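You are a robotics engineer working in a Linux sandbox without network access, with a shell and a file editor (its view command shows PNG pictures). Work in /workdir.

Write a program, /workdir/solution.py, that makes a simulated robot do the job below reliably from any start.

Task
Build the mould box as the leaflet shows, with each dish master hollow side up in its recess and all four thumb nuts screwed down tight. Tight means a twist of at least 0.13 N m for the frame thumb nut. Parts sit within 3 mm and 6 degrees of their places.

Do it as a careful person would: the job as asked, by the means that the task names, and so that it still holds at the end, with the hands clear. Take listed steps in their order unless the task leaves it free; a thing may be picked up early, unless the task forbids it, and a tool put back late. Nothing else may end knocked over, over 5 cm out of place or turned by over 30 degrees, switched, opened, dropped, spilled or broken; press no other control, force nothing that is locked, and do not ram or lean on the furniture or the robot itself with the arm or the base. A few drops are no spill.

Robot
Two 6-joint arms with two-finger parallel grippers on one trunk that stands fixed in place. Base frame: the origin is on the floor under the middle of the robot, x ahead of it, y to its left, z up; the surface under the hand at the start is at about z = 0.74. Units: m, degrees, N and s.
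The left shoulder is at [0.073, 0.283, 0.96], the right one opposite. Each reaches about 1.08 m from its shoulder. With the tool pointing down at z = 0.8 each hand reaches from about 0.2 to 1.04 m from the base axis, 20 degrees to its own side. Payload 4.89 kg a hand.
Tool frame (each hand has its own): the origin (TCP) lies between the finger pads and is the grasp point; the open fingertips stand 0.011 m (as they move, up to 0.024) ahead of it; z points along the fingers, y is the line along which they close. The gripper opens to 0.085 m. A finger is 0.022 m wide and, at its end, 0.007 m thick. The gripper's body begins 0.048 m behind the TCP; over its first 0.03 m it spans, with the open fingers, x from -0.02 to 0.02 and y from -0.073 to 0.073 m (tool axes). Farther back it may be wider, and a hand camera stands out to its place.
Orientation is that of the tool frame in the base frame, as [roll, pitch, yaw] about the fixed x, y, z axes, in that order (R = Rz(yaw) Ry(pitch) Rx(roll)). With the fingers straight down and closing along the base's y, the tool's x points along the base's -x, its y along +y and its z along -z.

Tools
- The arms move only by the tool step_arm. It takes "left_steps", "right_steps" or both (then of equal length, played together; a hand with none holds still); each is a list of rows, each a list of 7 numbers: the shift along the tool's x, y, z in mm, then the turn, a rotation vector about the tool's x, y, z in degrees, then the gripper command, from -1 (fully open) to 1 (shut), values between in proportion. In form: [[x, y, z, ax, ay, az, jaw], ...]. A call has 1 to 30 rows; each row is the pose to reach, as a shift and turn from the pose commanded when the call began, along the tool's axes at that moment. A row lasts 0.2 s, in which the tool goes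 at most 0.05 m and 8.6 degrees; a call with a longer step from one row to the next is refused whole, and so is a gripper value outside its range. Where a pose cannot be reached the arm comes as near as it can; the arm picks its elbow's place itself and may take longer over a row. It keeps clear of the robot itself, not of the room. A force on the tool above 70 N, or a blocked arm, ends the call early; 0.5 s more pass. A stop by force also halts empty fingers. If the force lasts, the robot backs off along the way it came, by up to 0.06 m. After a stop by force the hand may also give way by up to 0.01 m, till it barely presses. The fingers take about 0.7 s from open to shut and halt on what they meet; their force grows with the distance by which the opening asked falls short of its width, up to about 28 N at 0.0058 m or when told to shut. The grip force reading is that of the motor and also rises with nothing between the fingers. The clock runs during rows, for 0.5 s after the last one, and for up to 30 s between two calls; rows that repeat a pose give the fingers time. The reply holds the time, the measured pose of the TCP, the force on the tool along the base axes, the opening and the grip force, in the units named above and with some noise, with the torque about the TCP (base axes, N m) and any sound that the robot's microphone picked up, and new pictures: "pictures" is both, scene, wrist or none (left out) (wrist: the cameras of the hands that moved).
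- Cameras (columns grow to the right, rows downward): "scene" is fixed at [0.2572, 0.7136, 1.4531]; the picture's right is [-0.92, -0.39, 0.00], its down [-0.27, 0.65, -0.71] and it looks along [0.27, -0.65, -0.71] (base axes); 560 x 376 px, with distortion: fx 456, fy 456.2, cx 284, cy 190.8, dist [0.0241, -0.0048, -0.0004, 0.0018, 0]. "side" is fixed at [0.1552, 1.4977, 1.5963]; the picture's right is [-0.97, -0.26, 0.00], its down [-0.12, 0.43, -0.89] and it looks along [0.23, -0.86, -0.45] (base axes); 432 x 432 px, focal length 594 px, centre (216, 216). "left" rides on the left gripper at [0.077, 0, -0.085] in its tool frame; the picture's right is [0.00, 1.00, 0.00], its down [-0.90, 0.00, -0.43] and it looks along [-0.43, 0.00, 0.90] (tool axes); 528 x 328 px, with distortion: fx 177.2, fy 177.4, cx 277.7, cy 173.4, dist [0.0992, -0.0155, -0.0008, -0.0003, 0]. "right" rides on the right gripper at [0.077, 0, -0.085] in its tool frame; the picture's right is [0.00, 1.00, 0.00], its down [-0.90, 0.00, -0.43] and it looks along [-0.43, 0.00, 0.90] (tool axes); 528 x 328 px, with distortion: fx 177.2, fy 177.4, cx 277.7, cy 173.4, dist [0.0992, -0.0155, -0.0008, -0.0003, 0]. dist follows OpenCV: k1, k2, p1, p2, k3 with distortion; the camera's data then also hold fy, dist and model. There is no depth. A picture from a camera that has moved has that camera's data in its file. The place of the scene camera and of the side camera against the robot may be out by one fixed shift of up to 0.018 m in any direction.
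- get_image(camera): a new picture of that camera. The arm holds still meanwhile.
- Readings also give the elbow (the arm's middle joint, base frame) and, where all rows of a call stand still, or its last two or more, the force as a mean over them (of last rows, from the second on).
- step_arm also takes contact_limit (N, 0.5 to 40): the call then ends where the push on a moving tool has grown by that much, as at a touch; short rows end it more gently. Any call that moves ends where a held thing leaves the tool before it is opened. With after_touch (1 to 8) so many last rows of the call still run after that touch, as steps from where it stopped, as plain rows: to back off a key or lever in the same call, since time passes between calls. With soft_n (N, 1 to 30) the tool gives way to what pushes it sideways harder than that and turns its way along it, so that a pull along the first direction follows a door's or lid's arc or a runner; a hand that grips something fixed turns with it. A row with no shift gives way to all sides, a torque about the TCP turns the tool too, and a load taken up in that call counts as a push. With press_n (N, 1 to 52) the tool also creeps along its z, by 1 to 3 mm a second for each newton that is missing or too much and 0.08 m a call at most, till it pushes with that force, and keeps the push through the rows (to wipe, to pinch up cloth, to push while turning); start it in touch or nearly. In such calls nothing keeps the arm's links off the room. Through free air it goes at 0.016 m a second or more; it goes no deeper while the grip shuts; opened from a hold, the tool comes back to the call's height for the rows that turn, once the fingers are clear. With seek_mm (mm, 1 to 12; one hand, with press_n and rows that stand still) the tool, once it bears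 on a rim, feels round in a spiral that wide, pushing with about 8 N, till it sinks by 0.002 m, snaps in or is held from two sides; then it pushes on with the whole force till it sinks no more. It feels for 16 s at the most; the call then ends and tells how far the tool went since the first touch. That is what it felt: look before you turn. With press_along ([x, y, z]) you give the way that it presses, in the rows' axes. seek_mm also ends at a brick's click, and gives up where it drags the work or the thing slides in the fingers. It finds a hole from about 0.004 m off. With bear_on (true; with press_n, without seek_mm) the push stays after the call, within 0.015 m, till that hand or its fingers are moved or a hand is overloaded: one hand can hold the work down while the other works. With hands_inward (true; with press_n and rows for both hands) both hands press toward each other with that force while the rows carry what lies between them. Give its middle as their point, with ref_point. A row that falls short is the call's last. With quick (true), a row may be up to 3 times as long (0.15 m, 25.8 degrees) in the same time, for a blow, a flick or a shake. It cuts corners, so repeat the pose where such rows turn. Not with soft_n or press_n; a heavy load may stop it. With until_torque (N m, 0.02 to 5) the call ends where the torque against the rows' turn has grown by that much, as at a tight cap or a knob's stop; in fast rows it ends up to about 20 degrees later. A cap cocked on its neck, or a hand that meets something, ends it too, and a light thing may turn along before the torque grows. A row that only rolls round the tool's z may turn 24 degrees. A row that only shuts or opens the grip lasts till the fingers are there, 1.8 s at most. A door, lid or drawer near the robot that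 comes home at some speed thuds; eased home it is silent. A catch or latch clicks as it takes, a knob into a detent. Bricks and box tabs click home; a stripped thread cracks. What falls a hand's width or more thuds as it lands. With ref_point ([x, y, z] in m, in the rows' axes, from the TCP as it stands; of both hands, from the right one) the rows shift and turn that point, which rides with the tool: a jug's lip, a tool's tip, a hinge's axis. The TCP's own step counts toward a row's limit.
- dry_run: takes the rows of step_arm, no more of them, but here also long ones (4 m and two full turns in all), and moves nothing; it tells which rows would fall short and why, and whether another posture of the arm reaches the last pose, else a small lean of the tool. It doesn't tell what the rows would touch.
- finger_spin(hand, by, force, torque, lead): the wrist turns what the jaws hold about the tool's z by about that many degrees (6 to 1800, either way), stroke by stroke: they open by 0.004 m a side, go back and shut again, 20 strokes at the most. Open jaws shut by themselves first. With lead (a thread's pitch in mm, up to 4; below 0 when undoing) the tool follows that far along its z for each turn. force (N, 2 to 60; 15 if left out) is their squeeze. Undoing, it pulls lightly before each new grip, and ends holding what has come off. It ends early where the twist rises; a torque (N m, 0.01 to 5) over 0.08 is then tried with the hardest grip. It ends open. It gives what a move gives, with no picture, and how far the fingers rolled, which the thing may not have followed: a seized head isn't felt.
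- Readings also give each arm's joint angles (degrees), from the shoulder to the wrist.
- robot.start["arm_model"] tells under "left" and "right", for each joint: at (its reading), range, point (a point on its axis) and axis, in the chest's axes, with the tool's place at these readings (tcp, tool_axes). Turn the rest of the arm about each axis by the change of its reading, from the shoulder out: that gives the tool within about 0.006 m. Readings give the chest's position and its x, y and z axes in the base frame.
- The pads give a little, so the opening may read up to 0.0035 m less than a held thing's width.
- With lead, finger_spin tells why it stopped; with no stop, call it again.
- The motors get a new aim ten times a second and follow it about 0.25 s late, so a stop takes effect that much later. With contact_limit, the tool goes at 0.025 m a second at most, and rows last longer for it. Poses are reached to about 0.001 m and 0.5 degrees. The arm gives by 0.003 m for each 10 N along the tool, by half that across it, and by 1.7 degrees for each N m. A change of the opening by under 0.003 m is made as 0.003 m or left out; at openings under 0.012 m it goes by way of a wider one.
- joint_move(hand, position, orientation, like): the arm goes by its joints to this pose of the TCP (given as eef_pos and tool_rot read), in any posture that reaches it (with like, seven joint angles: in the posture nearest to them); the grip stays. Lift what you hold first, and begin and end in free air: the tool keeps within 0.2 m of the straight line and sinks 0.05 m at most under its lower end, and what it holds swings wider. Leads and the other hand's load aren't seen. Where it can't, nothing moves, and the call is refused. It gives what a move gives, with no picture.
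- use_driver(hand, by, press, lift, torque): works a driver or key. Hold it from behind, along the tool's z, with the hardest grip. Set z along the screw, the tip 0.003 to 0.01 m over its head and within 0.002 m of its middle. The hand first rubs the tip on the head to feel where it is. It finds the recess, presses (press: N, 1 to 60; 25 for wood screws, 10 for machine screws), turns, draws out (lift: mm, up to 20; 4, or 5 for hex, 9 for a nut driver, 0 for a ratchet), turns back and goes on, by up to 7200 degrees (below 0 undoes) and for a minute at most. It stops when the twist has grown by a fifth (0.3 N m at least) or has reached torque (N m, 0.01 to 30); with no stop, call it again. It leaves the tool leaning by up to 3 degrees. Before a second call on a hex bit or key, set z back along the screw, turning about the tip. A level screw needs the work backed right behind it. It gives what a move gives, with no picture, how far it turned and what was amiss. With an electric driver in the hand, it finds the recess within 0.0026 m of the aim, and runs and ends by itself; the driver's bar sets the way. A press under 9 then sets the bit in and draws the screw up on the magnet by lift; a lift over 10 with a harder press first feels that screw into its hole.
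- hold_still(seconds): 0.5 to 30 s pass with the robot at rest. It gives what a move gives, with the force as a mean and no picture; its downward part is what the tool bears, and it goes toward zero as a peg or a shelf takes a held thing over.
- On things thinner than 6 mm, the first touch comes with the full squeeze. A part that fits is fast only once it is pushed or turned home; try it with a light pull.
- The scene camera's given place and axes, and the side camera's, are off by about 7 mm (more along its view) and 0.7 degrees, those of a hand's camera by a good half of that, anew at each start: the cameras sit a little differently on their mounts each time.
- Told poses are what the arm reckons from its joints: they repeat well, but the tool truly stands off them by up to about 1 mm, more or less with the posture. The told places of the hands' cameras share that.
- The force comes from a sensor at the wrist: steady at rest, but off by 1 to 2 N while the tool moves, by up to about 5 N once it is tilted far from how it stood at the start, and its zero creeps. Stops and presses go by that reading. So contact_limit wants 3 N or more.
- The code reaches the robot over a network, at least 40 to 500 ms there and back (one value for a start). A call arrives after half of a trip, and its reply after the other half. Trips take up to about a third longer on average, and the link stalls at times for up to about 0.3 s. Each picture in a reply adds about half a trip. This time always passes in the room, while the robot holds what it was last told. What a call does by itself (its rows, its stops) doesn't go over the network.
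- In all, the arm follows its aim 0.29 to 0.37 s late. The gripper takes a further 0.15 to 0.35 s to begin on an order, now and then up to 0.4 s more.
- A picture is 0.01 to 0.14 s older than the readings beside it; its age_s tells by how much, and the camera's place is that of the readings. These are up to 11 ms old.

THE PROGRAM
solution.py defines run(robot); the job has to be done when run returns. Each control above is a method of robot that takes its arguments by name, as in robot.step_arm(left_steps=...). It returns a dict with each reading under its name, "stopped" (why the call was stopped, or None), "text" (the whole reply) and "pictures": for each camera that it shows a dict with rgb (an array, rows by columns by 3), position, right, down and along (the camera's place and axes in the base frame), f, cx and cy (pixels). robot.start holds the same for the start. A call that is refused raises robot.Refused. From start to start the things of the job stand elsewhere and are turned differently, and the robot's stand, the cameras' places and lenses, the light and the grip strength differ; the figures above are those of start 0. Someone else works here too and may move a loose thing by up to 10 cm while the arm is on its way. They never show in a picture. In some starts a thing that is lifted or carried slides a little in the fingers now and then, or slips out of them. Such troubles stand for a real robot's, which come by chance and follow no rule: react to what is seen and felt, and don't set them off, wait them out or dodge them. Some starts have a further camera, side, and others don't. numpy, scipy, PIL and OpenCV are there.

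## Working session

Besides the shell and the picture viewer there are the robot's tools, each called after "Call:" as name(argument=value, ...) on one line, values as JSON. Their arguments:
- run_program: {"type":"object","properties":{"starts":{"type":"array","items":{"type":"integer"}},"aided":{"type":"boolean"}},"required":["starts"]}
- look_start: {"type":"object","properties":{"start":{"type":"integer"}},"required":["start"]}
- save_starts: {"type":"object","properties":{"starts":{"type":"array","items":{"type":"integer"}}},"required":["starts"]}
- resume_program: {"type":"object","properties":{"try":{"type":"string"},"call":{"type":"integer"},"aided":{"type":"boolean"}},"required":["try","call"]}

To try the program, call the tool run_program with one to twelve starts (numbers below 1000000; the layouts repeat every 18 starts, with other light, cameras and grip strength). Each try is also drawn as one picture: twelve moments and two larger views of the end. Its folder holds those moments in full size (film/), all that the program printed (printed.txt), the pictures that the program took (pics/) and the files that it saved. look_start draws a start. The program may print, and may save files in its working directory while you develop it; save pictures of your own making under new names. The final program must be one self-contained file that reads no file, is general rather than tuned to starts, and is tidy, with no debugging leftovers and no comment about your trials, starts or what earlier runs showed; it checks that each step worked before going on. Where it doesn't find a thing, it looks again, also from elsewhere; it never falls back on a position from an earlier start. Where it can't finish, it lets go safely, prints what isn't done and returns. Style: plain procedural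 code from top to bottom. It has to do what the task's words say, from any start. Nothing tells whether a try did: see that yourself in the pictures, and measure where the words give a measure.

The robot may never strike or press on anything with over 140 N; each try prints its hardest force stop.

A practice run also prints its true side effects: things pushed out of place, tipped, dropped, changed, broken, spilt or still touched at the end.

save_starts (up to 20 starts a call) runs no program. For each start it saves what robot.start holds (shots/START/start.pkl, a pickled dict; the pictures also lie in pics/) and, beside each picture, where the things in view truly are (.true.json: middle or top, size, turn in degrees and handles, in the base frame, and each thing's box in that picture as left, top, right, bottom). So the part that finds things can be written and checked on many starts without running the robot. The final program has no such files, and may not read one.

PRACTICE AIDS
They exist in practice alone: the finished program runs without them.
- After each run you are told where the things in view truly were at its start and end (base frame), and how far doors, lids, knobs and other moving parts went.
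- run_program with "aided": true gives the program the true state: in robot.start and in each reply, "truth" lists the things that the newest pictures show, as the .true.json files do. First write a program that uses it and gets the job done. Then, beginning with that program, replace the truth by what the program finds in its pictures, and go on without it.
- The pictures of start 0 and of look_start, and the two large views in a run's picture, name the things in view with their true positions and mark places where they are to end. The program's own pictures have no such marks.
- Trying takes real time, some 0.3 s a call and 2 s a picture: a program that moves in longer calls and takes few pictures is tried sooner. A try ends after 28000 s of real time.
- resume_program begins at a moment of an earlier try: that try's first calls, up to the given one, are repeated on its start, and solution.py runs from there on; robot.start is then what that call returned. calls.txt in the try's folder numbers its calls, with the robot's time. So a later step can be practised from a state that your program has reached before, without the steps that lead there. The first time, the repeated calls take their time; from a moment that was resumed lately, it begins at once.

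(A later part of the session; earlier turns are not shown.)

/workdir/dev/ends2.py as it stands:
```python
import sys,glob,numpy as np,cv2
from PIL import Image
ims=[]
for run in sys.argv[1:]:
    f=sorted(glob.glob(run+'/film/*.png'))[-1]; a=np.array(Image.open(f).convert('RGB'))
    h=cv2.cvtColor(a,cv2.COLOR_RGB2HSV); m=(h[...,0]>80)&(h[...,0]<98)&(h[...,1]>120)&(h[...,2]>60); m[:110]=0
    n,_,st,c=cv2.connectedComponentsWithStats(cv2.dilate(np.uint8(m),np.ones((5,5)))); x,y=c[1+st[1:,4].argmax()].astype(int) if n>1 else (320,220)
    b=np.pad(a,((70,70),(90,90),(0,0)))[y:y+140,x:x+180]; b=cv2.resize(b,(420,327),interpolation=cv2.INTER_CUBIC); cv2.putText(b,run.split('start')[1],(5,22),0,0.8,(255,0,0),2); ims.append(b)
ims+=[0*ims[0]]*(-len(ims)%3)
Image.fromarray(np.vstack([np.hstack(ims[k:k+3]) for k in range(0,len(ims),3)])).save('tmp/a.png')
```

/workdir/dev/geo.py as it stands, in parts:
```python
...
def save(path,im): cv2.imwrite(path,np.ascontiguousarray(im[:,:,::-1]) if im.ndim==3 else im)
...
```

Call:
run_program(starts=[66,67,68,69,70,71,72,73,74,75,76,77])

```text
start 66: the program ran to its end; ended at 1974 s after 877 calls; force stops 0; side effects: none; picture: runs/036_start66/film.png
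truly, at the start (base frame, m): mould box base middle [0.537, 0.017, 0.792], turned -92.0 degrees; round dish master middle [0.381, 0.304, 0.761], turned -92.0 degrees; hexagonal dish master middle [0.383, 0.068, 0.761], turned 150.0 degrees; square dish master middle [0.324, 0.165, 0.761], turned -9.0 degrees; triangular dish master middle [0.351, 0.233, 0.761], turned 12.0 degrees; orange divider middle [0.343, -0.26, 0.773], turned -92.0 degrees; teal divider middle [0.395, -0.262, 0.773], turned -92.0 degrees; grooved corner post middle [0.401, -0.122, 0.776], turned -108.0 degrees; grooved corner post middle [0.545, -0.153, 0.776], turned -9.0 degrees; grooved corner post middle [0.406, 0.18, 0.776], turned 74.0 degrees; grooved corner post middle [0.638, -0.289, 0.776], turned -41.0 degrees; wall panel middle [0.447, -0.264, 0.775], turned -92.0 degrees; wall panel middle [0.499, -0.266, 0.775], turned -92.0 degrees; wall panel middle [0.551, -0.268, 0.775], turned -92.0 degrees; wall panel middle [0.603, -0.271, 0.775], turned -92.0 degrees; top frame middle [0.556, 0.287, 0.765], turned -92.0 degrees
truly, at the end (base frame, m): mould box base middle [0.535, 0.018, 0.792], turned -92.0 degrees; round dish master middle [0.577, 0.056, 0.778], turned -91.0 degrees; hexagonal dish master middle [0.574, -0.023, 0.778], turned 148.0 degrees; square dish master middle [0.496, 0.059, 0.778], turned -2.0 degrees; triangular dish master middle [0.486, -0.03, 0.778], turned 29.0 degrees; orange divider middle [0.535, 0.018, 0.788], turned -92.0 degrees; teal divider middle [0.535, 0.018, 0.788], turned 178.0 degrees; grooved corner post middle [0.454, 0.107, 0.794], turned -92.0 degrees; grooved corner post middle [0.448, -0.064, 0.794], turned -92.0 degrees; grooved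 corner post middle [0.617, -0.07, 0.794], turned 88.0 degrees; grooved corner post middle [0.624, 0.1, 0.794], turned -2.0 degrees; wall panel middle [0.539, 0.103, 0.796], turned 178.0 degrees; wall panel middle [0.532, -0.066, 0.796], turned 178.0 degrees; wall panel middle [0.62, 0.016, 0.796], turned -93.0 degrees; wall panel middle [0.451, 0.022, 0.796], turned -92.0 degrees; top frame middle [0.535, 0.017, 0.825], turned -92.0 degrees
Trying again: the round dish is not where it was.
The mould box is built.

start 67: the program ran to its end; ended at 2096 s after 912 calls; force stops 0; side effects: none; picture: runs/036_start67/film.png
truly, at the start (base frame, m): mould box base middle [0.571, -0.004, 0.792], turned -90.0 degrees; round dish master middle [0.427, 0.311, 0.761], turned -121.0 degrees; hexagonal dish master middle [0.404, 0.115, 0.761], turned -75.0 degrees; square dish master middle [0.331, 0.126, 0.757], turned 103.0 degrees; triangular dish master middle [0.39, -0.066, 0.761], turned -45.0 degrees; orange divider middle [0.39, -0.29, 0.773], turned -90.0 degrees; teal divider middle [0.442, -0.29, 0.773], turned -90.0 degrees; grooved corner post middle [0.37, -0.124, 0.776], turned -95.0 degrees; grooved corner post middle [0.41, -0.173, 0.776], turned 40.0 degrees; grooved corner post middle [0.586, -0.145, 0.776], turned -159.0 degrees; grooved corner post middle [0.331, -0.173, 0.767], turned -173.0 degrees; wall panel middle [0.494, -0.29, 0.775], turned -90.0 degrees; wall panel middle [0.546, -0.289, 0.775], turned -90.0 degrees; wall panel middle [0.598, -0.289, 0.775], turned -90.0 degrees; wall panel middle [0.65, -0.289, 0.775], turned -90.0 degrees; top frame middle [0.579, 0.266, 0.765], turned -90.0 degrees
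truly, at the end (base frame, m): mould box base middle [0.571, -0.003, 0.792], turned -90.0 degrees; round dish master middle [0.611, 0.037, 0.778], turned -110.0 degrees; hexagonal dish master middle [0.61, -0.043, 0.778], turned -90.0 degrees; square dish master middle [0.531, 0.037, 0.778], turned 90.0 degrees; triangular dish master middle [0.529, -0.043, 0.778], turned -90.0 degrees; orange divider middle [0.571, -0.003, 0.788], turned -90.0 degrees; teal divider middle [0.571, -0.004, 0.788], turned 0.0 degrees; grooved corner post middle [0.656, -0.088, 0.794], turned -91.0 degrees; grooved corner post middle [0.486, 0.082, 0.794], turned 0.0 degrees; grooved corner post middle [0.656, 0.082, 0.794], turned 180.0 degrees; grooved corner post middle [0.485, -0.088, 0.794], turned 179.0 degrees; wall panel middle [0.571, 0.082, 0.796], turned 0.0 degrees; wall panel middle [0.57, -0.088, 0.796], turned 0.0 degrees; wall panel middle [0.655, -0.004, 0.796], turned -90.0 degrees; wall panel middle [0.486, -0.003, 0.796], turned -90.0 degrees; top frame middle [0.571, -0.003, 0.825], turned -90.0 degrees
Trying again: the grip missed the nut.
Trying again: the nut is not where it was.
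Trying again: the nut has slipped out of the fingers.
The mould box is built.

start 68: the program ran to its end; ended at 2080 s after 962 calls; force stops 0; side effects: none; picture: runs/036_start68/film.png
truly, at the start (base frame, m): mould box base middle [0.626, 0.064, 0.792], turned -90.0 degrees; round dish master middle [0.415, 0.359, 0.761], turned -84.0 degrees; hexagonal dish master middle [0.397, 0.171, 0.759], turned -60.0 degrees; square dish master middle [0.424, 0.479, 0.758], turned -109.0 degrees; triangular dish master middle [0.472, 0.241, 0.761], turned -1.0 degrees; orange divider middle [0.443, -0.22, 0.773], turned -90.0 degrees; teal divider middle [0.495, -0.221, 0.773], turned -90.0 degrees; grooved corner post middle [0.386, 0.291, 0.767], turned -95.0 degrees; grooved corner post middle [0.467, 0.086, 0.776], turned 6.0 degrees; grooved corner post middle [0.479, -0.055, 0.776], turned 61.0 degrees; grooved corner post middle [0.382, 0.042, 0.767], turned -6.0 degrees; wall panel middle [0.547, -0.221, 0.775], turned -90.0 degrees; wall panel middle [0.599, -0.221, 0.775], turned -90.0 degrees; wall panel middle [0.651, -0.221, 0.775], turned -90.0 degrees; wall panel middle [0.703, -0.222, 0.775], turned -90.0 degrees; top frame middle [0.636, 0.334, 0.765], turned -90.0 degrees
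truly, at the end (base frame, m): mould box base middle [0.625, 0.064, 0.792], turned -90.0 degrees; round dish master middle [0.665, 0.104, 0.778], turned -86.0 degrees; hexagonal dish master middle [0.665, 0.025, 0.778], turned -30.0 degrees; square dish master middle [0.585, 0.105, 0.778], turned -90.0 degrees; triangular dish master middle [0.576, 0.014, 0.778], turned 29.0 degrees; orange divider middle [0.625, 0.064, 0.788], turned -90.0 degrees; teal divider middle [0.625, 0.064, 0.788], turned 0.0 degrees; grooved corner post middle [0.709, -0.021, 0.794], turned -90.0 degrees; grooved corner post middle [0.71, 0.149, 0.794], turned 0.0 degrees; grooved corner post middle [0.54, 0.15, 0.794], turned 89.0 degrees; grooved corner post middle [0.539, -0.02, 0.794], turned 0.0 degrees; wall panel middle [0.625, -0.02, 0.796], turned 180.0 degrees; wall panel middle [0.539, 0.065, 0.796], turned -90.0 degrees; wall panel middle [0.625, 0.149, 0.796], turned 180.0 degrees; wall panel middle [0.71, 0.064, 0.796], turned -90.0 degrees; top frame middle [0.625, 0.065, 0.825], turned -90.0 degrees
Trying again: the nut has slipped out of the fingers.
Trying again: the nut has slipped out of the fingers.
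The mould box is built.

start 69: the program ran to its end; ended at 1850 s after 891 calls; force stops 0; side effects: none; picture: runs/036_start69/film.png
truly, at the start (base frame, m): mould box base middle [0.727, -0.053, 0.792], turned -179.0 degrees; round dish master middle [0.506, 0.031, 0.76], turned 10.0 degrees; hexagonal dish master middle [0.5, 0.172, 0.757], turned -70.0 degrees; square dish master middle [0.588, 0.369, 0.761], turned -115.0 degrees; triangular dish master middle [0.512, 0.32, 0.76], turned -100.0 degrees; orange divider middle [0.543, -0.308, 0.773], turned -91.0 degrees; teal divider middle [0.595, -0.309, 0.773], turned -91.0 degrees; grooved corner post middle [0.481, -0.084, 0.767], turned 121.0 degrees; grooved corner post middle [0.684, 0.098, 0.776], turned 37.0 degrees; grooved corner post middle [0.583, -0.049, 0.776], turned 24.0 degrees; grooved corner post middle [0.51, -0.249, 0.776], turned -178.0 degrees; wall panel middle [0.647, -0.31, 0.775], turned -91.0 degrees; wall panel middle [0.699, -0.312, 0.775], turned -91.0 degrees; wall panel middle [0.751, -0.313, 0.775], turned -91.0 degrees; wall panel middle [0.803, -0.314, 0.775], turned -91.0 degrees; top frame middle [0.746, 0.242, 0.765], turned -91.0 degrees
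truly, at the end (base frame, m): mould box base middle [0.726, -0.052, 0.792], turned -180.0 degrees; round dish master middle [0.766, -0.092, 0.778], turned 9.0 degrees; hexagonal dish master middle [0.686, -0.093, 0.778], turned -59.0 degrees; square dish master middle [0.766, -0.013, 0.778], turned -89.0 degrees; triangular dish master middle [0.687, -0.011, 0.778], turned -180.0 degrees; orange divider middle [0.726, -0.052, 0.788], turned -180.0 degrees; teal divider middle [0.726, -0.053, 0.788], turned -89.0 degrees; grooved corner post middle [0.812, -0.137, 0.794], turned 90.0 degrees; grooved corner post middle [0.81, 0.033, 0.794], turned -1.0 degrees; grooved corner post middle [0.641, 0.032, 0.794], turned 0.0 degrees; grooved corner post middle [0.642, -0.138, 0.794], turned 179.0 degrees; wall panel middle [0.727, -0.138, 0.796], turned -180.0 degrees; wall panel middle [0.642, -0.053, 0.796], turned 90.0 degrees; wall panel middle [0.726, 0.033, 0.796], turned -179.0 degrees; wall panel middle [0.811, -0.052, 0.796], turned -89.0 degrees; top frame middle [0.726, -0.052, 0.825], turned -90.0 degrees
The mould box is built.

start 70: the program ran to its end; ended at 1995 s after 870 calls; force stops 0; side effects: none; picture: runs/036_start70/film.png
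truly, at the start (base frame, m): mould box base middle [0.647, 0.012, 0.792], turned -110.0 degrees; round dish master middle [0.43, 0.284, 0.761], turned -74.0 degrees; hexagonal dish master middle [0.391, 0.137, 0.759], turned -14.0 degrees; square dish master middle [0.403, 0.363, 0.761], turned 169.0 degrees; triangular dish master middle [0.469, 0.174, 0.761], turned -13.0 degrees; orange divider middle [0.434, -0.283, 0.773], turned -91.0 degrees; teal divider middle [0.486, -0.284, 0.773], turned -91.0 degrees; grooved corner post middle [0.554, -0.167, 0.776], turned -108.0 degrees; grooved corner post middle [0.398, -0.337, 0.776], turned -168.0 degrees; grooved corner post middle [0.472, 0.108, 0.776], turned -18.0 degrees; grooved corner post middle [0.726, -0.166, 0.776], turned 46.0 degrees; wall panel middle [0.538, -0.284, 0.775], turned -91.0 degrees; wall panel middle [0.59, -0.285, 0.775], turned -91.0 degrees; wall panel middle [0.642, -0.285, 0.775], turned -91.0 degrees; wall panel middle [0.694, -0.286, 0.775], turned -91.0 degrees; top frame middle [0.629, 0.27, 0.765], turned -91.0 degrees
truly, at the end (base frame, m): mould box base middle [0.646, 0.012, 0.792], turned -110.0 degrees; round dish master middle [0.697, 0.036, 0.778], turned -36.0 degrees; hexagonal dish master middle [0.67, -0.04, 0.778], turned -50.0 degrees; square dish master middle [0.622, 0.063, 0.778], turned 160.0 degrees; triangular dish master middle [0.584, -0.018, 0.778], turned 10.0 degrees; orange divider middle [0.646, 0.012, 0.788], turned 70.0 degrees; teal divider middle [0.646, 0.012, 0.788], turned 160.0 degrees; grooved corner post middle [0.595, 0.12, 0.794], turned -110.0 degrees; grooved corner post middle [0.697, -0.097, 0.794], turned 160.0 degrees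; grooved corner post middle [0.537, -0.039, 0.794], turned -20.0 degrees; grooved corner post middle [0.755, 0.063, 0.794], turned 70.0 degrees; wall panel middle [0.566, 0.04, 0.796], turned -110.0 degrees; wall panel middle [0.617, -0.068, 0.796], turned 160.0 degrees; wall panel middle [0.726, -0.018, 0.796], turned -110.0 degrees; wall panel middle [0.674, 0.092, 0.796], turned 160.0 degrees; top frame middle [0.646, 0.012, 0.825], turned -110.0 degrees
Trying again: the round dish is not where it was.
The mould box is built.

start 71: the program ran to its end; ended at 2426 s after 1164 calls; force stops 0; side effects: none; picture: runs/036_start71/film.png
truly, at the start (base frame, m): mould box base middle [0.519, 0.104, 0.789], turned 176.0 degrees; round dish master middle [0.32, 0.356, 0.761], turned 78.0 degrees; hexagonal dish master middle [0.256, -0.072, 0.761], turned -36.0 degrees; square dish master middle [0.229, 0.462, 0.757], turned 169.0 degrees; triangular dish master middle [0.314, 0.227, 0.761], turned 163.0 degrees; orange divider middle [0.292, -0.216, 0.773], turned -89.0 degrees; teal divider middle [0.344, -0.216, 0.773], turned -89.0 degrees; grooved corner post middle [0.253, 0.255, 0.776], turned 142.0 degrees; grooved corner post middle [0.368, 0.157, 0.776], turned 104.0 degrees; grooved corner post middle [0.352, -0.103, 0.776], turned 17.0 degrees; grooved corner post middle [0.404, -0.099, 0.776], turned -91.0 degrees; wall panel middle [0.396, -0.215, 0.775], turned -89.0 degrees; wall panel middle [0.448, -0.215, 0.775], turned -89.0 degrees; wall panel middle [0.5, -0.214, 0.775], turned -89.0 degrees; wall panel middle [0.552, -0.214, 0.775], turned -89.0 degrees; top frame middle [0.477, 0.34, 0.765], turned -89.0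 degrees
truly, at the end (base frame, m): mould box base middle [0.519, 0.104, 0.789], turned 175.0 degrees; round dish master middle [0.555, 0.061, 0.773], turned 65.0 degrees; hexagonal dish master middle [0.476, 0.068, 0.777], turned -5.0 degrees; square dish master middle [0.562, 0.141, 0.773], turned 175.0 degrees; triangular dish master middle [0.483, 0.149, 0.776], turned 175.0 degrees; orange divider middle [0.519, 0.104, 0.785], turned -5.0 degrees; teal divider middle [0.519, 0.104, 0.785], turned 85.0 degrees; grooved corner post middle [0.428, 0.027, 0.795], turned 175.0 degrees; grooved corner post middle [0.612, 0.181, 0.787], turned 85.0 degrees; grooved corner post middle [0.596, 0.012, 0.788], turned -4.0 degrees; grooved corner post middle [0.443, 0.196, 0.794], turned -95.0 degrees; wall panel middle [0.513, 0.019, 0.793], turned -5.0 degrees; wall panel middle [0.527, 0.189, 0.793], turned -5.0 degrees; wall panel middle [0.435, 0.112, 0.796], turned 85.0 degrees; wall panel middle [0.604, 0.096, 0.789], turned 85.0 degrees; top frame middle [0.52, 0.105, 0.822], turned -95.0 degrees
Trying again: the orange divider has slipped out of the fingers.
Trying again: the orange divider does not go in.
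Trying again: the wall does not go in.
Trying again: the nut has slipped out of the fingers.
Trying again: the nut has slipped out of the fingers.
The mould box is built.

start 72: the program ran to its end; ended at 1940 s after 925 calls; force stops 0; side effects: none; picture: runs/036_start72/film.png
truly, at the start (base frame, m): mould box base middle [0.674, 0.005, 0.792], turned -91.0 degrees; round dish master middle [0.468, 0.208, 0.761], turned 150.0 degrees; hexagonal dish master middle [0.512, -0.094, 0.761], turned -160.0 degrees; square dish master middle [0.547, 0.379, 0.761], turned -175.0 degrees; triangular dish master middle [0.434, 0.3, 0.756], turned -171.0 degrees; orange divider middle [0.488, -0.278, 0.773], turned -91.0 degrees; teal divider middle [0.54, -0.279, 0.773], turned -91.0 degrees; grooved corner post middle [0.497, -0.158, 0.776], turned 152.0 degrees; grooved corner post middle [0.664, -0.134, 0.776], turned 40.0 degrees; grooved corner post middle [0.431, -0.239, 0.767], turned -67.0 degrees; grooved corner post middle [0.452, -0.293, 0.776], turned 89.0 degrees; wall panel middle [0.592, -0.279, 0.775], turned -91.0 degrees; wall panel middle [0.644, -0.28, 0.775], turned -91.0 degrees; wall panel middle [0.696, -0.281, 0.775], turned -91.0 degrees; wall panel middle [0.748, -0.281, 0.775], turned -91.0 degrees; top frame middle [0.686, 0.275, 0.765], turned -91.0 degrees
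truly, at the end (base frame, m): mould box base middle [0.673, 0.005, 0.792], turned -91.0 degrees; round dish master middle [0.713, 0.045, 0.778], turned 154.0 degrees; hexagonal dish master middle [0.712, -0.035, 0.778], turned 149.0 degrees; square dish master middle [0.634, 0.046, 0.778], turned 179.0 degrees; triangular dish master middle [0.636, -0.044, 0.778], turned 149.0 degrees; orange divider middle [0.672, 0.005, 0.788], turned -91.0 degrees; teal divider middle [0.672, 0.005, 0.788], turned 179.0 degrees; grooved corner post middle [0.587, -0.078, 0.794], turned 179.0 degrees; grooved corner post middle [0.759, 0.089, 0.794], turned -1.0 degrees; grooved corner post middle [0.757, -0.08, 0.794], turned -91.0 degrees; grooved corner post middle [0.589, 0.091, 0.794], turned 89.0 degrees; wall panel middle [0.672, -0.079, 0.796], turned 179.0 degrees; wall panel middle [0.587, 0.007, 0.796], turned -90.0 degrees; wall panel middle [0.758, 0.005, 0.796], turned -91.0 degrees; wall panel middle [0.675, 0.091, 0.796], turned 179.0 degrees; top frame middle [0.673, 0.005, 0.825], turned -91.0 degrees
Trying again: the post has slipped out of the fingers.
Trying again: the wall does not go in.
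Trying again: the nut has slipped out of the fingers.
The mould box is built.

start 73: the program ran to its end; ended at 1833 s after 912 calls; force stops 0; side effects: none; picture: runs/036_start73/film.png
truly, at the start (base frame, m): mould box base middle [0.719, -0.152, 0.792], turned -92.0 degrees; round dish master middle [0.463, 0.175, 0.76], turned 132.0 degrees; hexagonal dish master middle [0.485, 0.027, 0.761], turned -98.0 degrees; square dish master middle [0.547, 0.26, 0.761], turned 68.0 degrees; triangular dish master middle [0.544, 0.104, 0.761], turned -138.0 degrees; orange divider middle [0.498, -0.377, 0.773], turned -91.0 degrees; teal divider middle [0.55, -0.378, 0.773], turned -91.0 degrees; grooved corner post middle [0.482, -0.03, 0.776], turned 114.0 degrees; grooved corner post middle [0.618, -0.01, 0.776], turned -179.0 degrees; grooved corner post middle [0.439, -0.38, 0.767], turned -70.0 degrees; grooved corner post middle [0.467, -0.278, 0.776], turned -122.0 degrees; wall panel middle [0.602, -0.379, 0.775], turned -91.0 degrees; wall panel middle [0.654, -0.38, 0.775], turned -91.0 degrees; wall panel middle [0.706, -0.381, 0.775], turned -91.0 degrees; wall panel middle [0.758, -0.382, 0.775], turned -91.0 degrees; top frame middle [0.697, 0.174, 0.765], turned -91.0 degrees
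truly, at the end (base frame, m): mould box base middle [0.719, -0.152, 0.792], turned -92.0 degrees; round dish master middle [0.76, -0.114, 0.778], turned 130.0 degrees; hexagonal dish master middle [0.757, -0.193, 0.778], turned -153.0 degrees; square dish master middle [0.681, -0.11, 0.778], turned 88.0 degrees; triangular dish master middle [0.675, -0.189, 0.778], turned -93.0 degrees; orange divider middle [0.718, -0.152, 0.788], turned -93.0 degrees; teal divider middle [0.719, -0.152, 0.788], turned 177.0 degrees; grooved corner post middle [0.63, -0.233, 0.794], turned 88.0 degrees; grooved corner post middle [0.807, -0.071, 0.794], turned -93.0 degrees; grooved corner post middle [0.8, -0.241, 0.794], turned -92.0 degrees; grooved corner post middle [0.637, -0.063, 0.794], turned -92.0 degrees; wall panel middle [0.722, -0.067, 0.796], turned 178.0 degrees; wall panel middle [0.715, -0.236, 0.796], turned 177.0 degrees; wall panel middle [0.803, -0.156, 0.796], turned -92.0 degrees; wall panel middle [0.634, -0.148, 0.796], turned -93.0 degrees; top frame middle [0.719, -0.151, 0.825], turned -92.0 degrees
Trying again: the orange divider has slipped out of the fingers.
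Trying again: the wall does not go in.
The mould box is built.

start 74: the program ran to its end; ended at 1979 s after 857 calls; force stops 0; side effects: none; picture: runs/036_start74/film.png
truly, at the start (base frame, m): mould box base middle [0.647, -0.038, 0.792], turned -78.0 degrees; round dish master middle [0.415, 0.274, 0.761], turned 123.0 degrees; hexagonal dish master middle [0.462, 0.027, 0.761], turned 24.0 degrees; square dish master middle [0.451, 0.382, 0.757], turned -86.0 degrees; triangular dish master middle [0.372, 0.37, 0.754], turned 37.0 degrees; orange divider middle [0.434, -0.319, 0.773], turned -90.0 degrees; teal divider middle [0.486, -0.319, 0.773], turned -90.0 degrees; grooved corner post middle [0.395, -0.075, 0.776], turned -170.0 degrees; grooved corner post middle [0.488, 0.138, 0.776], turned 63.0 degrees; grooved corner post middle [0.488, -0.201, 0.776], turned -110.0 degrees; grooved corner post middle [0.397, -0.231, 0.776], turned 102.0 degrees; wall panel middle [0.538, -0.319, 0.775], turned -90.0 degrees; wall panel middle [0.59, -0.319, 0.775], turned -90.0 degrees; wall panel middle [0.642, -0.319, 0.775], turned -90.0 degrees; wall panel middle [0.694, -0.319, 0.775], turned -90.0 degrees; top frame middle [0.624, 0.236, 0.765], turned -90.0 degrees
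truly, at the end (base frame, m): mould box base middle [0.646, -0.037, 0.792], turned -78.0 degrees; round dish master middle [0.677, 0.01, 0.778], turned 133.0 degrees; hexagonal dish master middle [0.694, -0.068, 0.778], turned 42.0 degrees; square dish master middle [0.599, -0.006, 0.778], turned -78.0 degrees; triangular dish master middle [0.61, -0.097, 0.778], turned 42.0 degrees; orange divider middle [0.646, -0.037, 0.788], turned 102.0 degrees; teal divider middle [0.646, -0.037, 0.788], turned -168.0 degrees; grooved corner post middle [0.546, 0.028, 0.794], turned -168.0 degrees; grooved corner post middle [0.712, 0.063, 0.794], turned 102.0 degrees; grooved corner post middle [0.581, -0.138, 0.794], turned -78.0 degrees; grooved corner post middle [0.747, -0.103, 0.794], turned 101.0 degrees; wall panel middle [0.664, -0.12, 0.796], turned -168.0 degrees; wall panel middle [0.63, 0.046, 0.796], turned -168.0 degrees; wall panel middle [0.73, -0.019, 0.796], turned -78.0 degrees; wall panel middle [0.563, -0.055, 0.796], turned 102.0 degrees; top frame middle [0.646, -0.037, 0.825], turned -78.0 degrees
The mould box is built.

start 75: the program ran to its end; ended at 1995 s after 920 calls; force stops 0; side effects: none; picture: runs/036_start75/film.png
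truly, at the start (base frame, m): mould box base middle [0.673, 0.052, 0.792], turned -90.0 degrees; round dish master middle [0.468, 0.333, 0.761], turned 75.0 degrees; hexagonal dish master middle [0.567, -0.103, 0.761], turned 107.0 degrees; square dish master middle [0.511, 0.446, 0.761], turned 31.0 degrees; triangular dish master middle [0.509, 0.103, 0.761], turned -148.0 degrees; orange divider middle [0.489, -0.232, 0.773], turned -90.0 degrees; teal divider middle [0.541, -0.232, 0.773], turned -90.0 degrees; grooved corner post middle [0.455, 0.031, 0.776], turned 160.0 degrees; grooved corner post middle [0.452, -0.124, 0.776], turned 53.0 degrees; grooved corner post middle [0.775, -0.101, 0.776], turned 33.0 degrees; grooved corner post middle [0.5, -0.082, 0.776], turned -90.0 degrees; wall panel middle [0.593, -0.233, 0.775], turned -90.0 degrees; wall panel middle [0.645, -0.233, 0.775], turned -90.0 degrees; wall panel middle [0.697, -0.234, 0.775], turned -90.0 degrees; wall panel middle [0.749, -0.234, 0.775], turned -90.0 degrees; top frame middle [0.683, 0.322, 0.765], turned -90.0 degrees
truly, at the end (base frame, m): mould box base middle [0.673, 0.052, 0.792], turned -91.0 degrees; round dish master middle [0.714, 0.092, 0.778], turned 71.0 degrees; hexagonal dish master middle [0.713, 0.012, 0.778], turned 29.0 degrees; square dish master middle [0.633, 0.093, 0.778], turned -1.0 degrees; triangular dish master middle [0.63, 0.013, 0.778], turned -91.0 degrees; orange divider middle [0.673, 0.052, 0.788], turned -91.0 degrees; teal divider middle [0.673, 0.052, 0.788], turned 179.0 degrees; grooved corner post middle [0.759, 0.136, 0.794], turned 179.0 degrees; grooved corner post middle [0.587, -0.032, 0.794], turned 89.0 degrees; grooved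 corner post middle [0.757, -0.034, 0.794], turned 1.0 degrees; grooved corner post middle [0.589, 0.138, 0.794], turned -92.0 degrees; wall panel middle [0.673, -0.033, 0.796], turned 179.0 degrees; wall panel middle [0.588, 0.053, 0.796], turned -91.0 degrees; wall panel middle [0.758, 0.051, 0.796], turned -91.0 degrees; wall panel middle [0.674, 0.136, 0.796], turned 179.0 degrees; top frame middle [0.673, 0.052, 0.825], turned -91.0 degrees
Trying again: the grip missed the nut.
Trying again: the nut is not where it was.
Trying again: the nut has slipped out of the fingers.
The mould box is built.

start 76: the program ran to its end; ended at 2221 s after 885 calls; force stops 0; side effects: none; picture: runs/036_start76/film.png
truly, at the start (base frame, m): mould box base middle [0.617, 0.016, 0.792], turned -92.0 degrees; round dish master middle [0.458, 0.301, 0.761], turned -92.0 degrees; hexagonal dish master middle [0.425, 0.129, 0.761], turned -26.0 degrees; square dish master middle [0.427, 0.386, 0.761], turned -162.0 degrees; triangular dish master middle [0.423, 0.211, 0.761], turned 78.0 degrees; orange divider middle [0.427, -0.264, 0.773], turned -92.0 degrees; teal divider middle [0.479, -0.265, 0.773], turned -92.0 degrees; grooved corner post middle [0.447, 0.066, 0.776], turned -92.0 degrees; grooved corner post middle [0.636, -0.146, 0.776], turned -67.0 degrees; grooved corner post middle [0.397, 0.021, 0.776], turned -129.0 degrees; grooved corner post middle [0.439, -0.059, 0.776], turned -14.0 degrees; wall panel middle [0.531, -0.266, 0.775], turned -92.0 degrees; wall panel middle [0.583, -0.268, 0.775], turned -92.0 degrees; wall panel middle [0.635, -0.269, 0.775], turned -92.0 degrees; wall panel middle [0.687, -0.271, 0.775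], turned -92.0 degrees; top frame middle [0.633, 0.286, 0.765], turned -92.0 degrees
truly, at the end (base frame, m): mould box base middle [0.617, 0.018, 0.792], turned -92.0 degrees; round dish master middle [0.658, 0.057, 0.778], turned -94.0 degrees; hexagonal dish master middle [0.656, -0.023, 0.778], turned 28.0 degrees; square dish master middle [0.579, 0.059, 0.778], turned 178.0 degrees; triangular dish master middle [0.568, -0.031, 0.778], turned 28.0 degrees; orange divider middle [0.617, 0.017, 0.788], turned -92.0 degrees; teal divider middle [0.617, 0.018, 0.788], turned 178.0 degrees; grooved corner post middle [0.535, 0.105, 0.794], turned -92.0 degrees; grooved corner post middle [0.705, 0.1, 0.794], turned -91.0 degrees; grooved corner post middle [0.7, -0.07, 0.794], turned -92.0 degrees; grooved corner post middle [0.53, -0.065, 0.794], turned -2.0 degrees; wall panel middle [0.615, -0.067, 0.796], turned 178.0 degrees; wall panel middle [0.62, 0.103, 0.796], turned 178.0 degrees; wall panel middle [0.703, 0.015, 0.796], turned -92.0 degrees; wall panel middle [0.532, 0.02, 0.796], turned 88.0 degrees; top frame middle [0.617, 0.018, 0.825], turned -91.0 degrees
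The mould box is built.

start 77: the program ran to its end; ended at 2115 s after 964 calls; force stops 0; side effects: none; picture: runs/036_start77/film.png
truly, at the start (base frame, m): mould box base middle [0.66, -0.101, 0.792], turned -86.0 degrees; round dish master middle [0.468, 0.318, 0.758], turned -24.0 degrees; hexagonal dish master middle [0.411, -0.178, 0.761], turned 106.0 degrees; square dish master middle [0.39, 0.271, 0.758], turned 0.0 degrees; triangular dish master middle [0.451, 0.111, 0.761], turned -60.0 degrees; orange divider middle [0.443, -0.38, 0.773], turned -90.0 degrees; teal divider middle [0.495, -0.379, 0.773], turned -90.0 degrees; grooved corner post middle [0.505, -0.207, 0.776], turned -18.0 degrees; grooved corner post middle [0.555, -0.272, 0.776], turned 178.0 degrees; grooved corner post middle [0.414, -0.377, 0.776], turned 94.0 degrees; grooved corner post middle [0.379, -0.03, 0.767], turned 172.0 degrees; wall panel middle [0.547, -0.379, 0.775], turned -90.0 degrees; wall panel middle [0.599, -0.379, 0.775], turned -90.0 degrees; wall panel middle [0.651, -0.378, 0.775], turned -90.0 degrees; wall panel middle [0.703, -0.378, 0.775], turned -90.0 degrees; top frame middle [0.629, 0.176, 0.765], turned -90.0 degrees
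truly, at the end (base frame, m): mould box base middle [0.659, -0.1, 0.792], turned -86.0 degrees; round dish master middle [0.696, -0.057, 0.778], turned -16.0 degrees; hexagonal dish master middle [0.701, -0.137, 0.778], turned 94.0 degrees; square dish master middle [0.616, -0.063, 0.778], turned 4.0 degrees; triangular dish master middle [0.62, -0.143, 0.778], turned -87.0 degrees; orange divider middle [0.658, -0.1, 0.788], turned 94.0 degrees; teal divider middle [0.658, -0.1, 0.788], turned 4.0 degrees; grooved corner post middle [0.568, -0.022, 0.794], turned 5.0 degrees; grooved corner post middle [0.581, -0.192, 0.794], turned 94.0 degrees; grooved corner post middle [0.75, -0.179, 0.794], turned 93.0 degrees; grooved corner post middle [0.737, -0.009, 0.794], turned -176.0 degrees; wall panel middle [0.653, -0.015, 0.796], turned -176.0 degrees; wall panel middle [0.665, -0.185, 0.796], turned 4.0 degrees; wall panel middle [0.575, -0.106, 0.796], turned -86.0 degrees; wall panel middle [0.743, -0.094, 0.796], turned -86.0 degrees; top frame middle [0.659, -0.1, 0.825], turned -86.0 degrees
Trying again: the teal divider does not go in.
Trying again: the wall does not go in.
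The mould box is built.
```

```bash
cd /workdir; cmp solution.py tmp/final_C.py && echo same; cat dev/ends.py | head -20; R=$(ls -d runs/036_*); python3 dev/ends.py $R && cp tmp/a.png tmp/b.png; python3 dev/ends2.py $R; for r in $R; do echo -n "$r spins $(grep -c finger_spin $r/calls.txt); "; done; echo; for b in 031 032 036; do echo $b $(cat runs/${b}_*/printed.txt | grep -c "does not go in"); done; ls runs/036_start66
```

```text
same
import sys,glob,json,numpy as np,cv2
from PIL import Image
ims=[]
for run in sys.argv[1:]:
    im=np.array(Image.open(run+'/film.png').convert('RGB'))
    f=sorted(glob.glob(run+'/film/*.png'))[-1]; a=np.array(Image.open(f).convert('RGB'))
    p=sorted(glob.glob(run+'/pics/*.png'),key=lambda s:int(s.split('/')[-1].split('_')[0]))[-1]; b=np.array(Image.open(p).convert('RGB'))
    b=cv2.resize(b,(420,261)); cv2.putText(b,run.split('start')[1],(5,22),0,0.8,(255,0,0),2); ims.append(b)
ims+=[0*ims[0]]*(-len(ims)%3)
Image.fromarray(np.vstack([np.hstack(ims[k:k+3]) for k in range(0,len(ims),3)])).save('tmp/a.png'); print(a.shape)
(400, 640, 3)
runs/036_start66 spins 60; runs/036_start67 spins 56; runs/036_start68 spins 56; runs/036_start69 spins 59; runs/036_start70 spins 58; runs/036_start71 spins 56; runs/036_start72 spins 56; runs/036_start73 spins 56; runs/036_start74 spins 60; runs/036_start75 spins 56; runs/036_start76 spins 59; runs/036_start77 spins 56; 
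031 0
032 4
036 6
calls.txt
film
film.png
pics
printed.txt
solution.py
```

View /workdir/tmp/b.png

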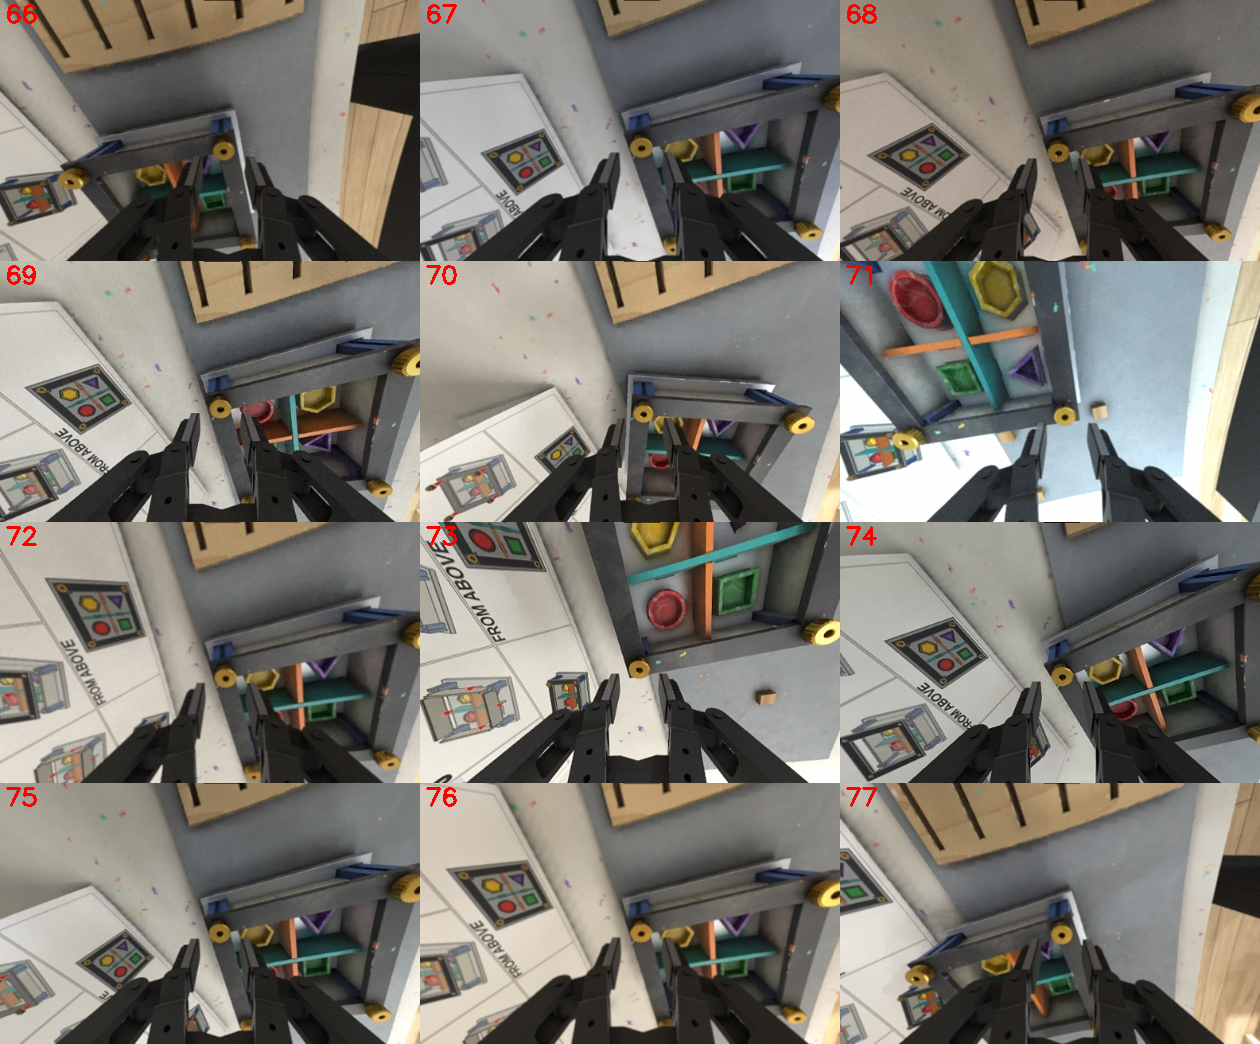

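View /workdir/tmp/a.png

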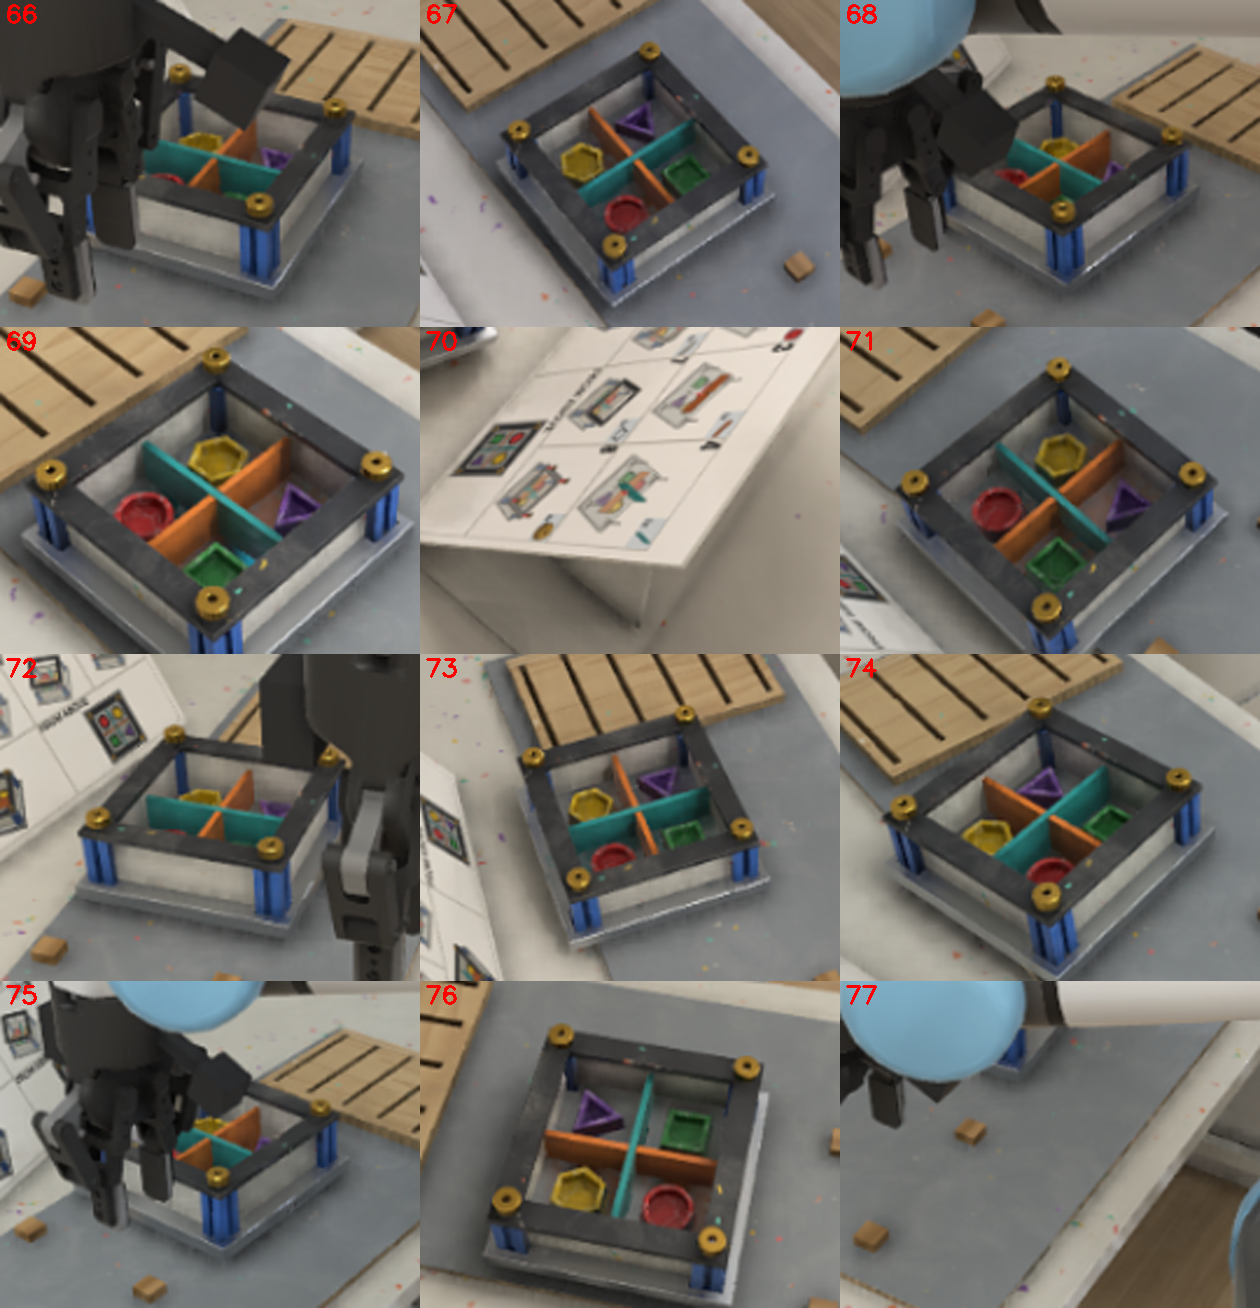

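```bash
cd /workdir && python3 - <<'EOF'
import glob,numpy as np,cv2
from PIL import Image
rows=[]
for s in (66,68,70,72,75,77):
    P=sorted(glob.glob(f'runs/036_start{s}/pics/*.png'),key=lambda p:int(p.split('/')[-1].split('_')[0]))
    row=[]
    for p in P[-5:-1]:
        b=cv2.resize(np.array(Image.open(p).convert('RGB')),(400,248)); cv2.putText(b,str(s),(5,22),0,0.8,(255,0,0),2); row.append(b)
    rows.append(np.hstack(row))
Image.fromarray(np.vstack(rows)).save('tmp/a.png')
EOF
for r in runs/036_*; do echo -n "$r: "; awk '/finger_spin/{n++; gap=0; next} {gap++; if(gap==4&&n){printf "%d ",n; n=0}} END{if(n)printf "%d",n; print ""}' $r/calls.txt; done
```

```text
runs/036_start66: 14 14 14 14 1 1 1 1 
runs/036_start67: 13 13 13 13 1 1 1 1 
runs/036_start68: 13 13 13 13 1 1 1 1 
runs/036_start69: 14 14 14 13 1 1 1 1 
runs/036_start70: 13 14 14 13 1 1 1 1 
runs/036_start71: 13 13 13 13 1 1 1 1 
runs/036_start72: 13 13 13 13 1 1 1 1 
runs/036_start73: 13 13 13 13 1 1 1 1 
runs/036_start74: 14 14 14 14 1 1 1 1 
runs/036_start75: 13 13 13 13 1 1 1 1 
runs/036_start76: 14 14 14 13 1 1 1 1 
runs/036_start77: 13 13 13 13 1 1 1 1 
```

View /workdir/tmp/a.png

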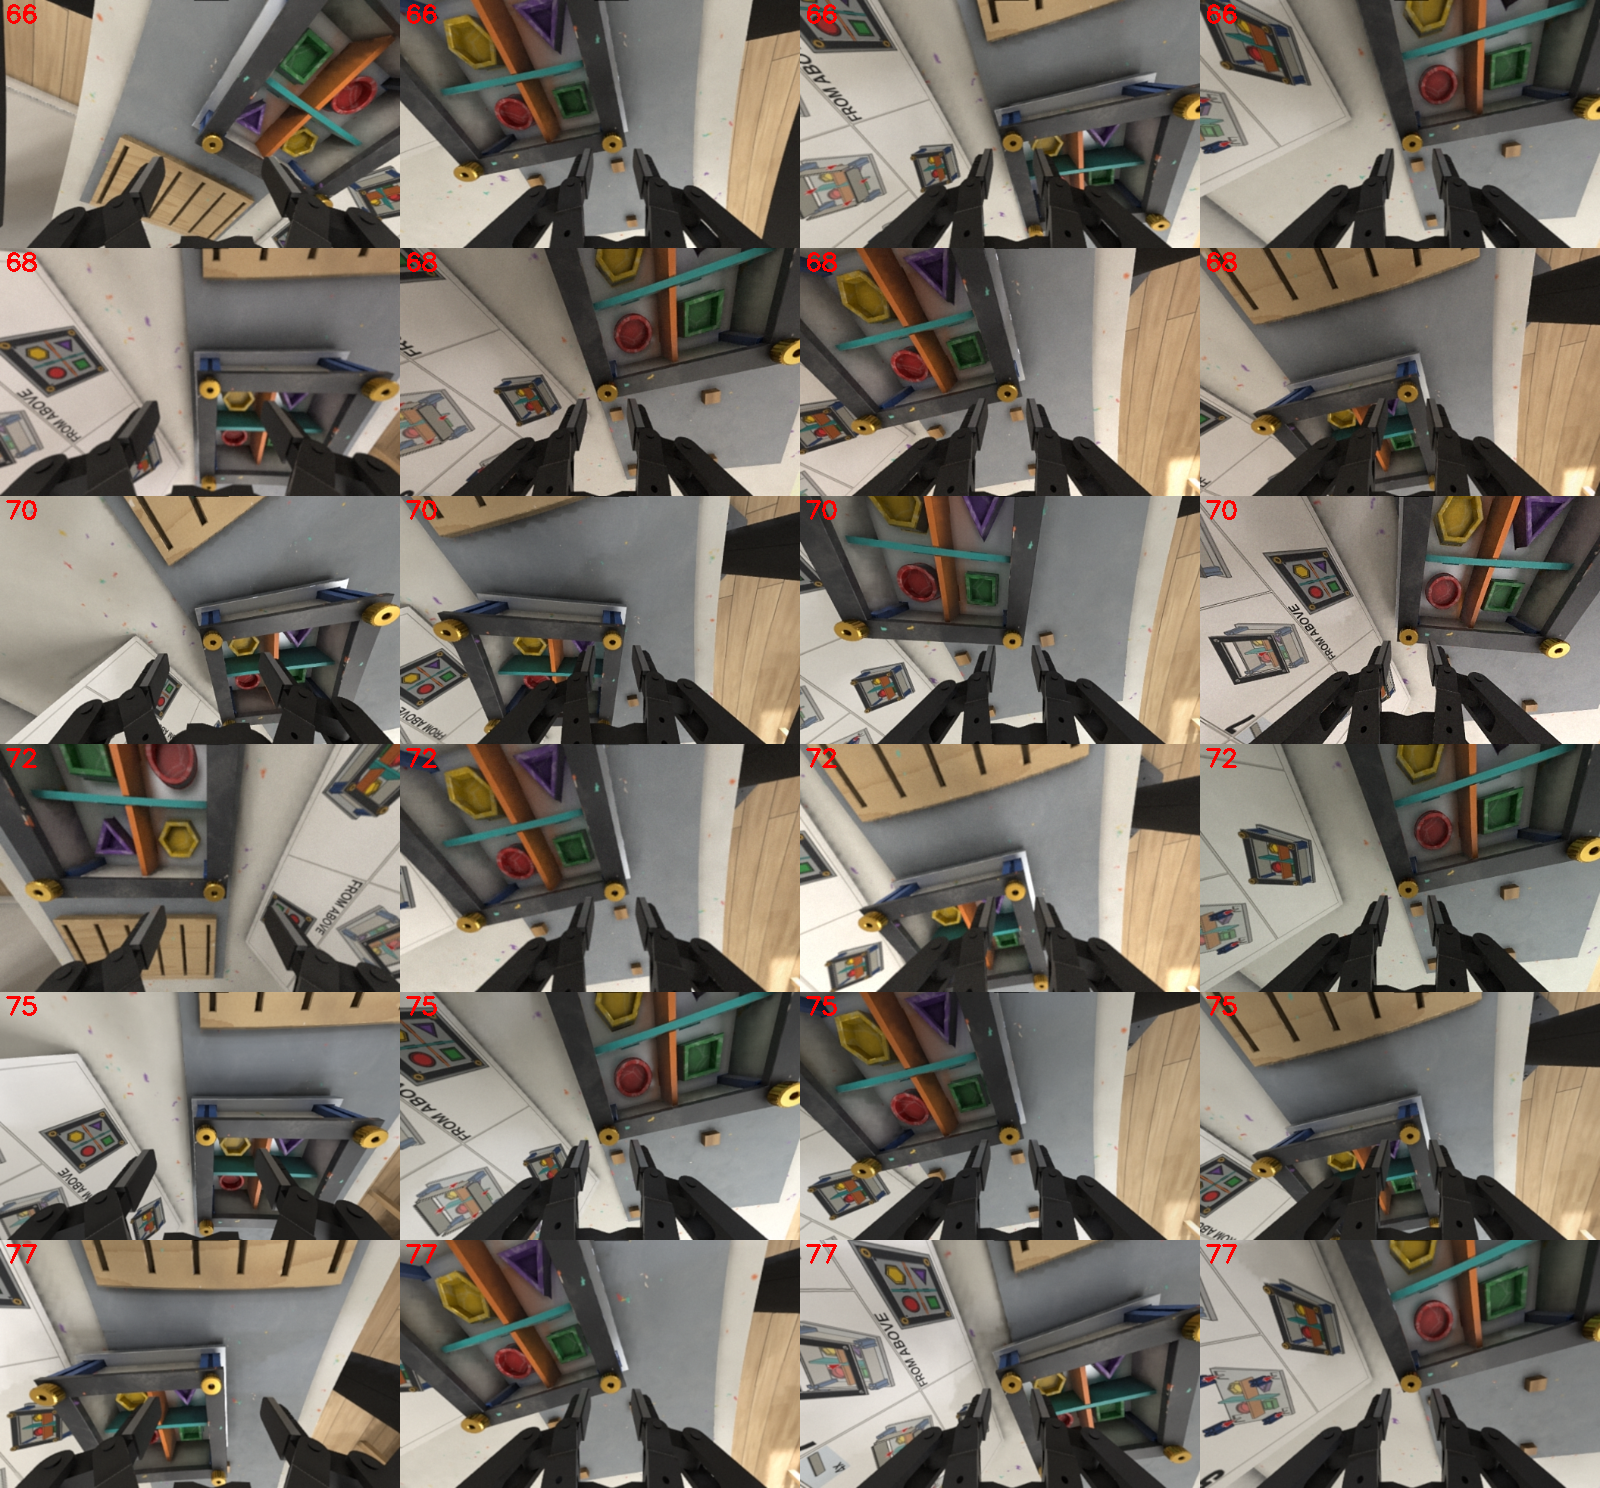

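```bash
cd /workdir
for b in 026 028 031 032 036; do echo "$b: $(ls -d runs/${b}_* | wc -l) tries; nut slips: $(grep -c 'nut has slipped' runs/${b}_*/printed.txt | grep -v ':0' | sed 's/.*start//; s/\/printed.txt//' | tr '\n' ' '); other slips $(cat runs/${b}_*/printed.txt | grep 'has slipped' | grep -vc nut); nut misses $(cat runs/${b}_*/printed.txt | grep -c 'missed the nut')"; done; diff tmp/src_0520/80_handle.py src/80_handle.py | grep -A6 -B6 "width - 9"; ls runs/036_start67/pics | tail -3; grep -n "get_image" runs/036_start67/calls.txt | wc -l
```

```text
026: 4 tries; nut slips: ; other slips 0; nut misses 0
028: 10 tries; nut slips: 19:4 20:3 23:1 ; other slips 3; nut misses 1
031: 10 tries; nut slips: 48:1 ; other slips 6; nut misses 0
032: 12 tries; nut slips: 57:1 62:1 64:2 ; other slips 5; nut misses 2
036: 12 tries; nut slips: 67:1 68:2 71:2 72:1 75:1 ; other slips 3; nut misses 2
>         if thing.kind in PANELS:
>             lose(thing)
>         raise
106c124
<     move(hand, opening=0)
---
>     move(hand, opening=plan.grasp.width - 9)
117c135
<     world.holding[hand] = plan
---
>     world.holding[hand], world.opening[hand] = plan, 0
191a210,226
> 
962_left.png
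970_left.json
970_left.png
182
```

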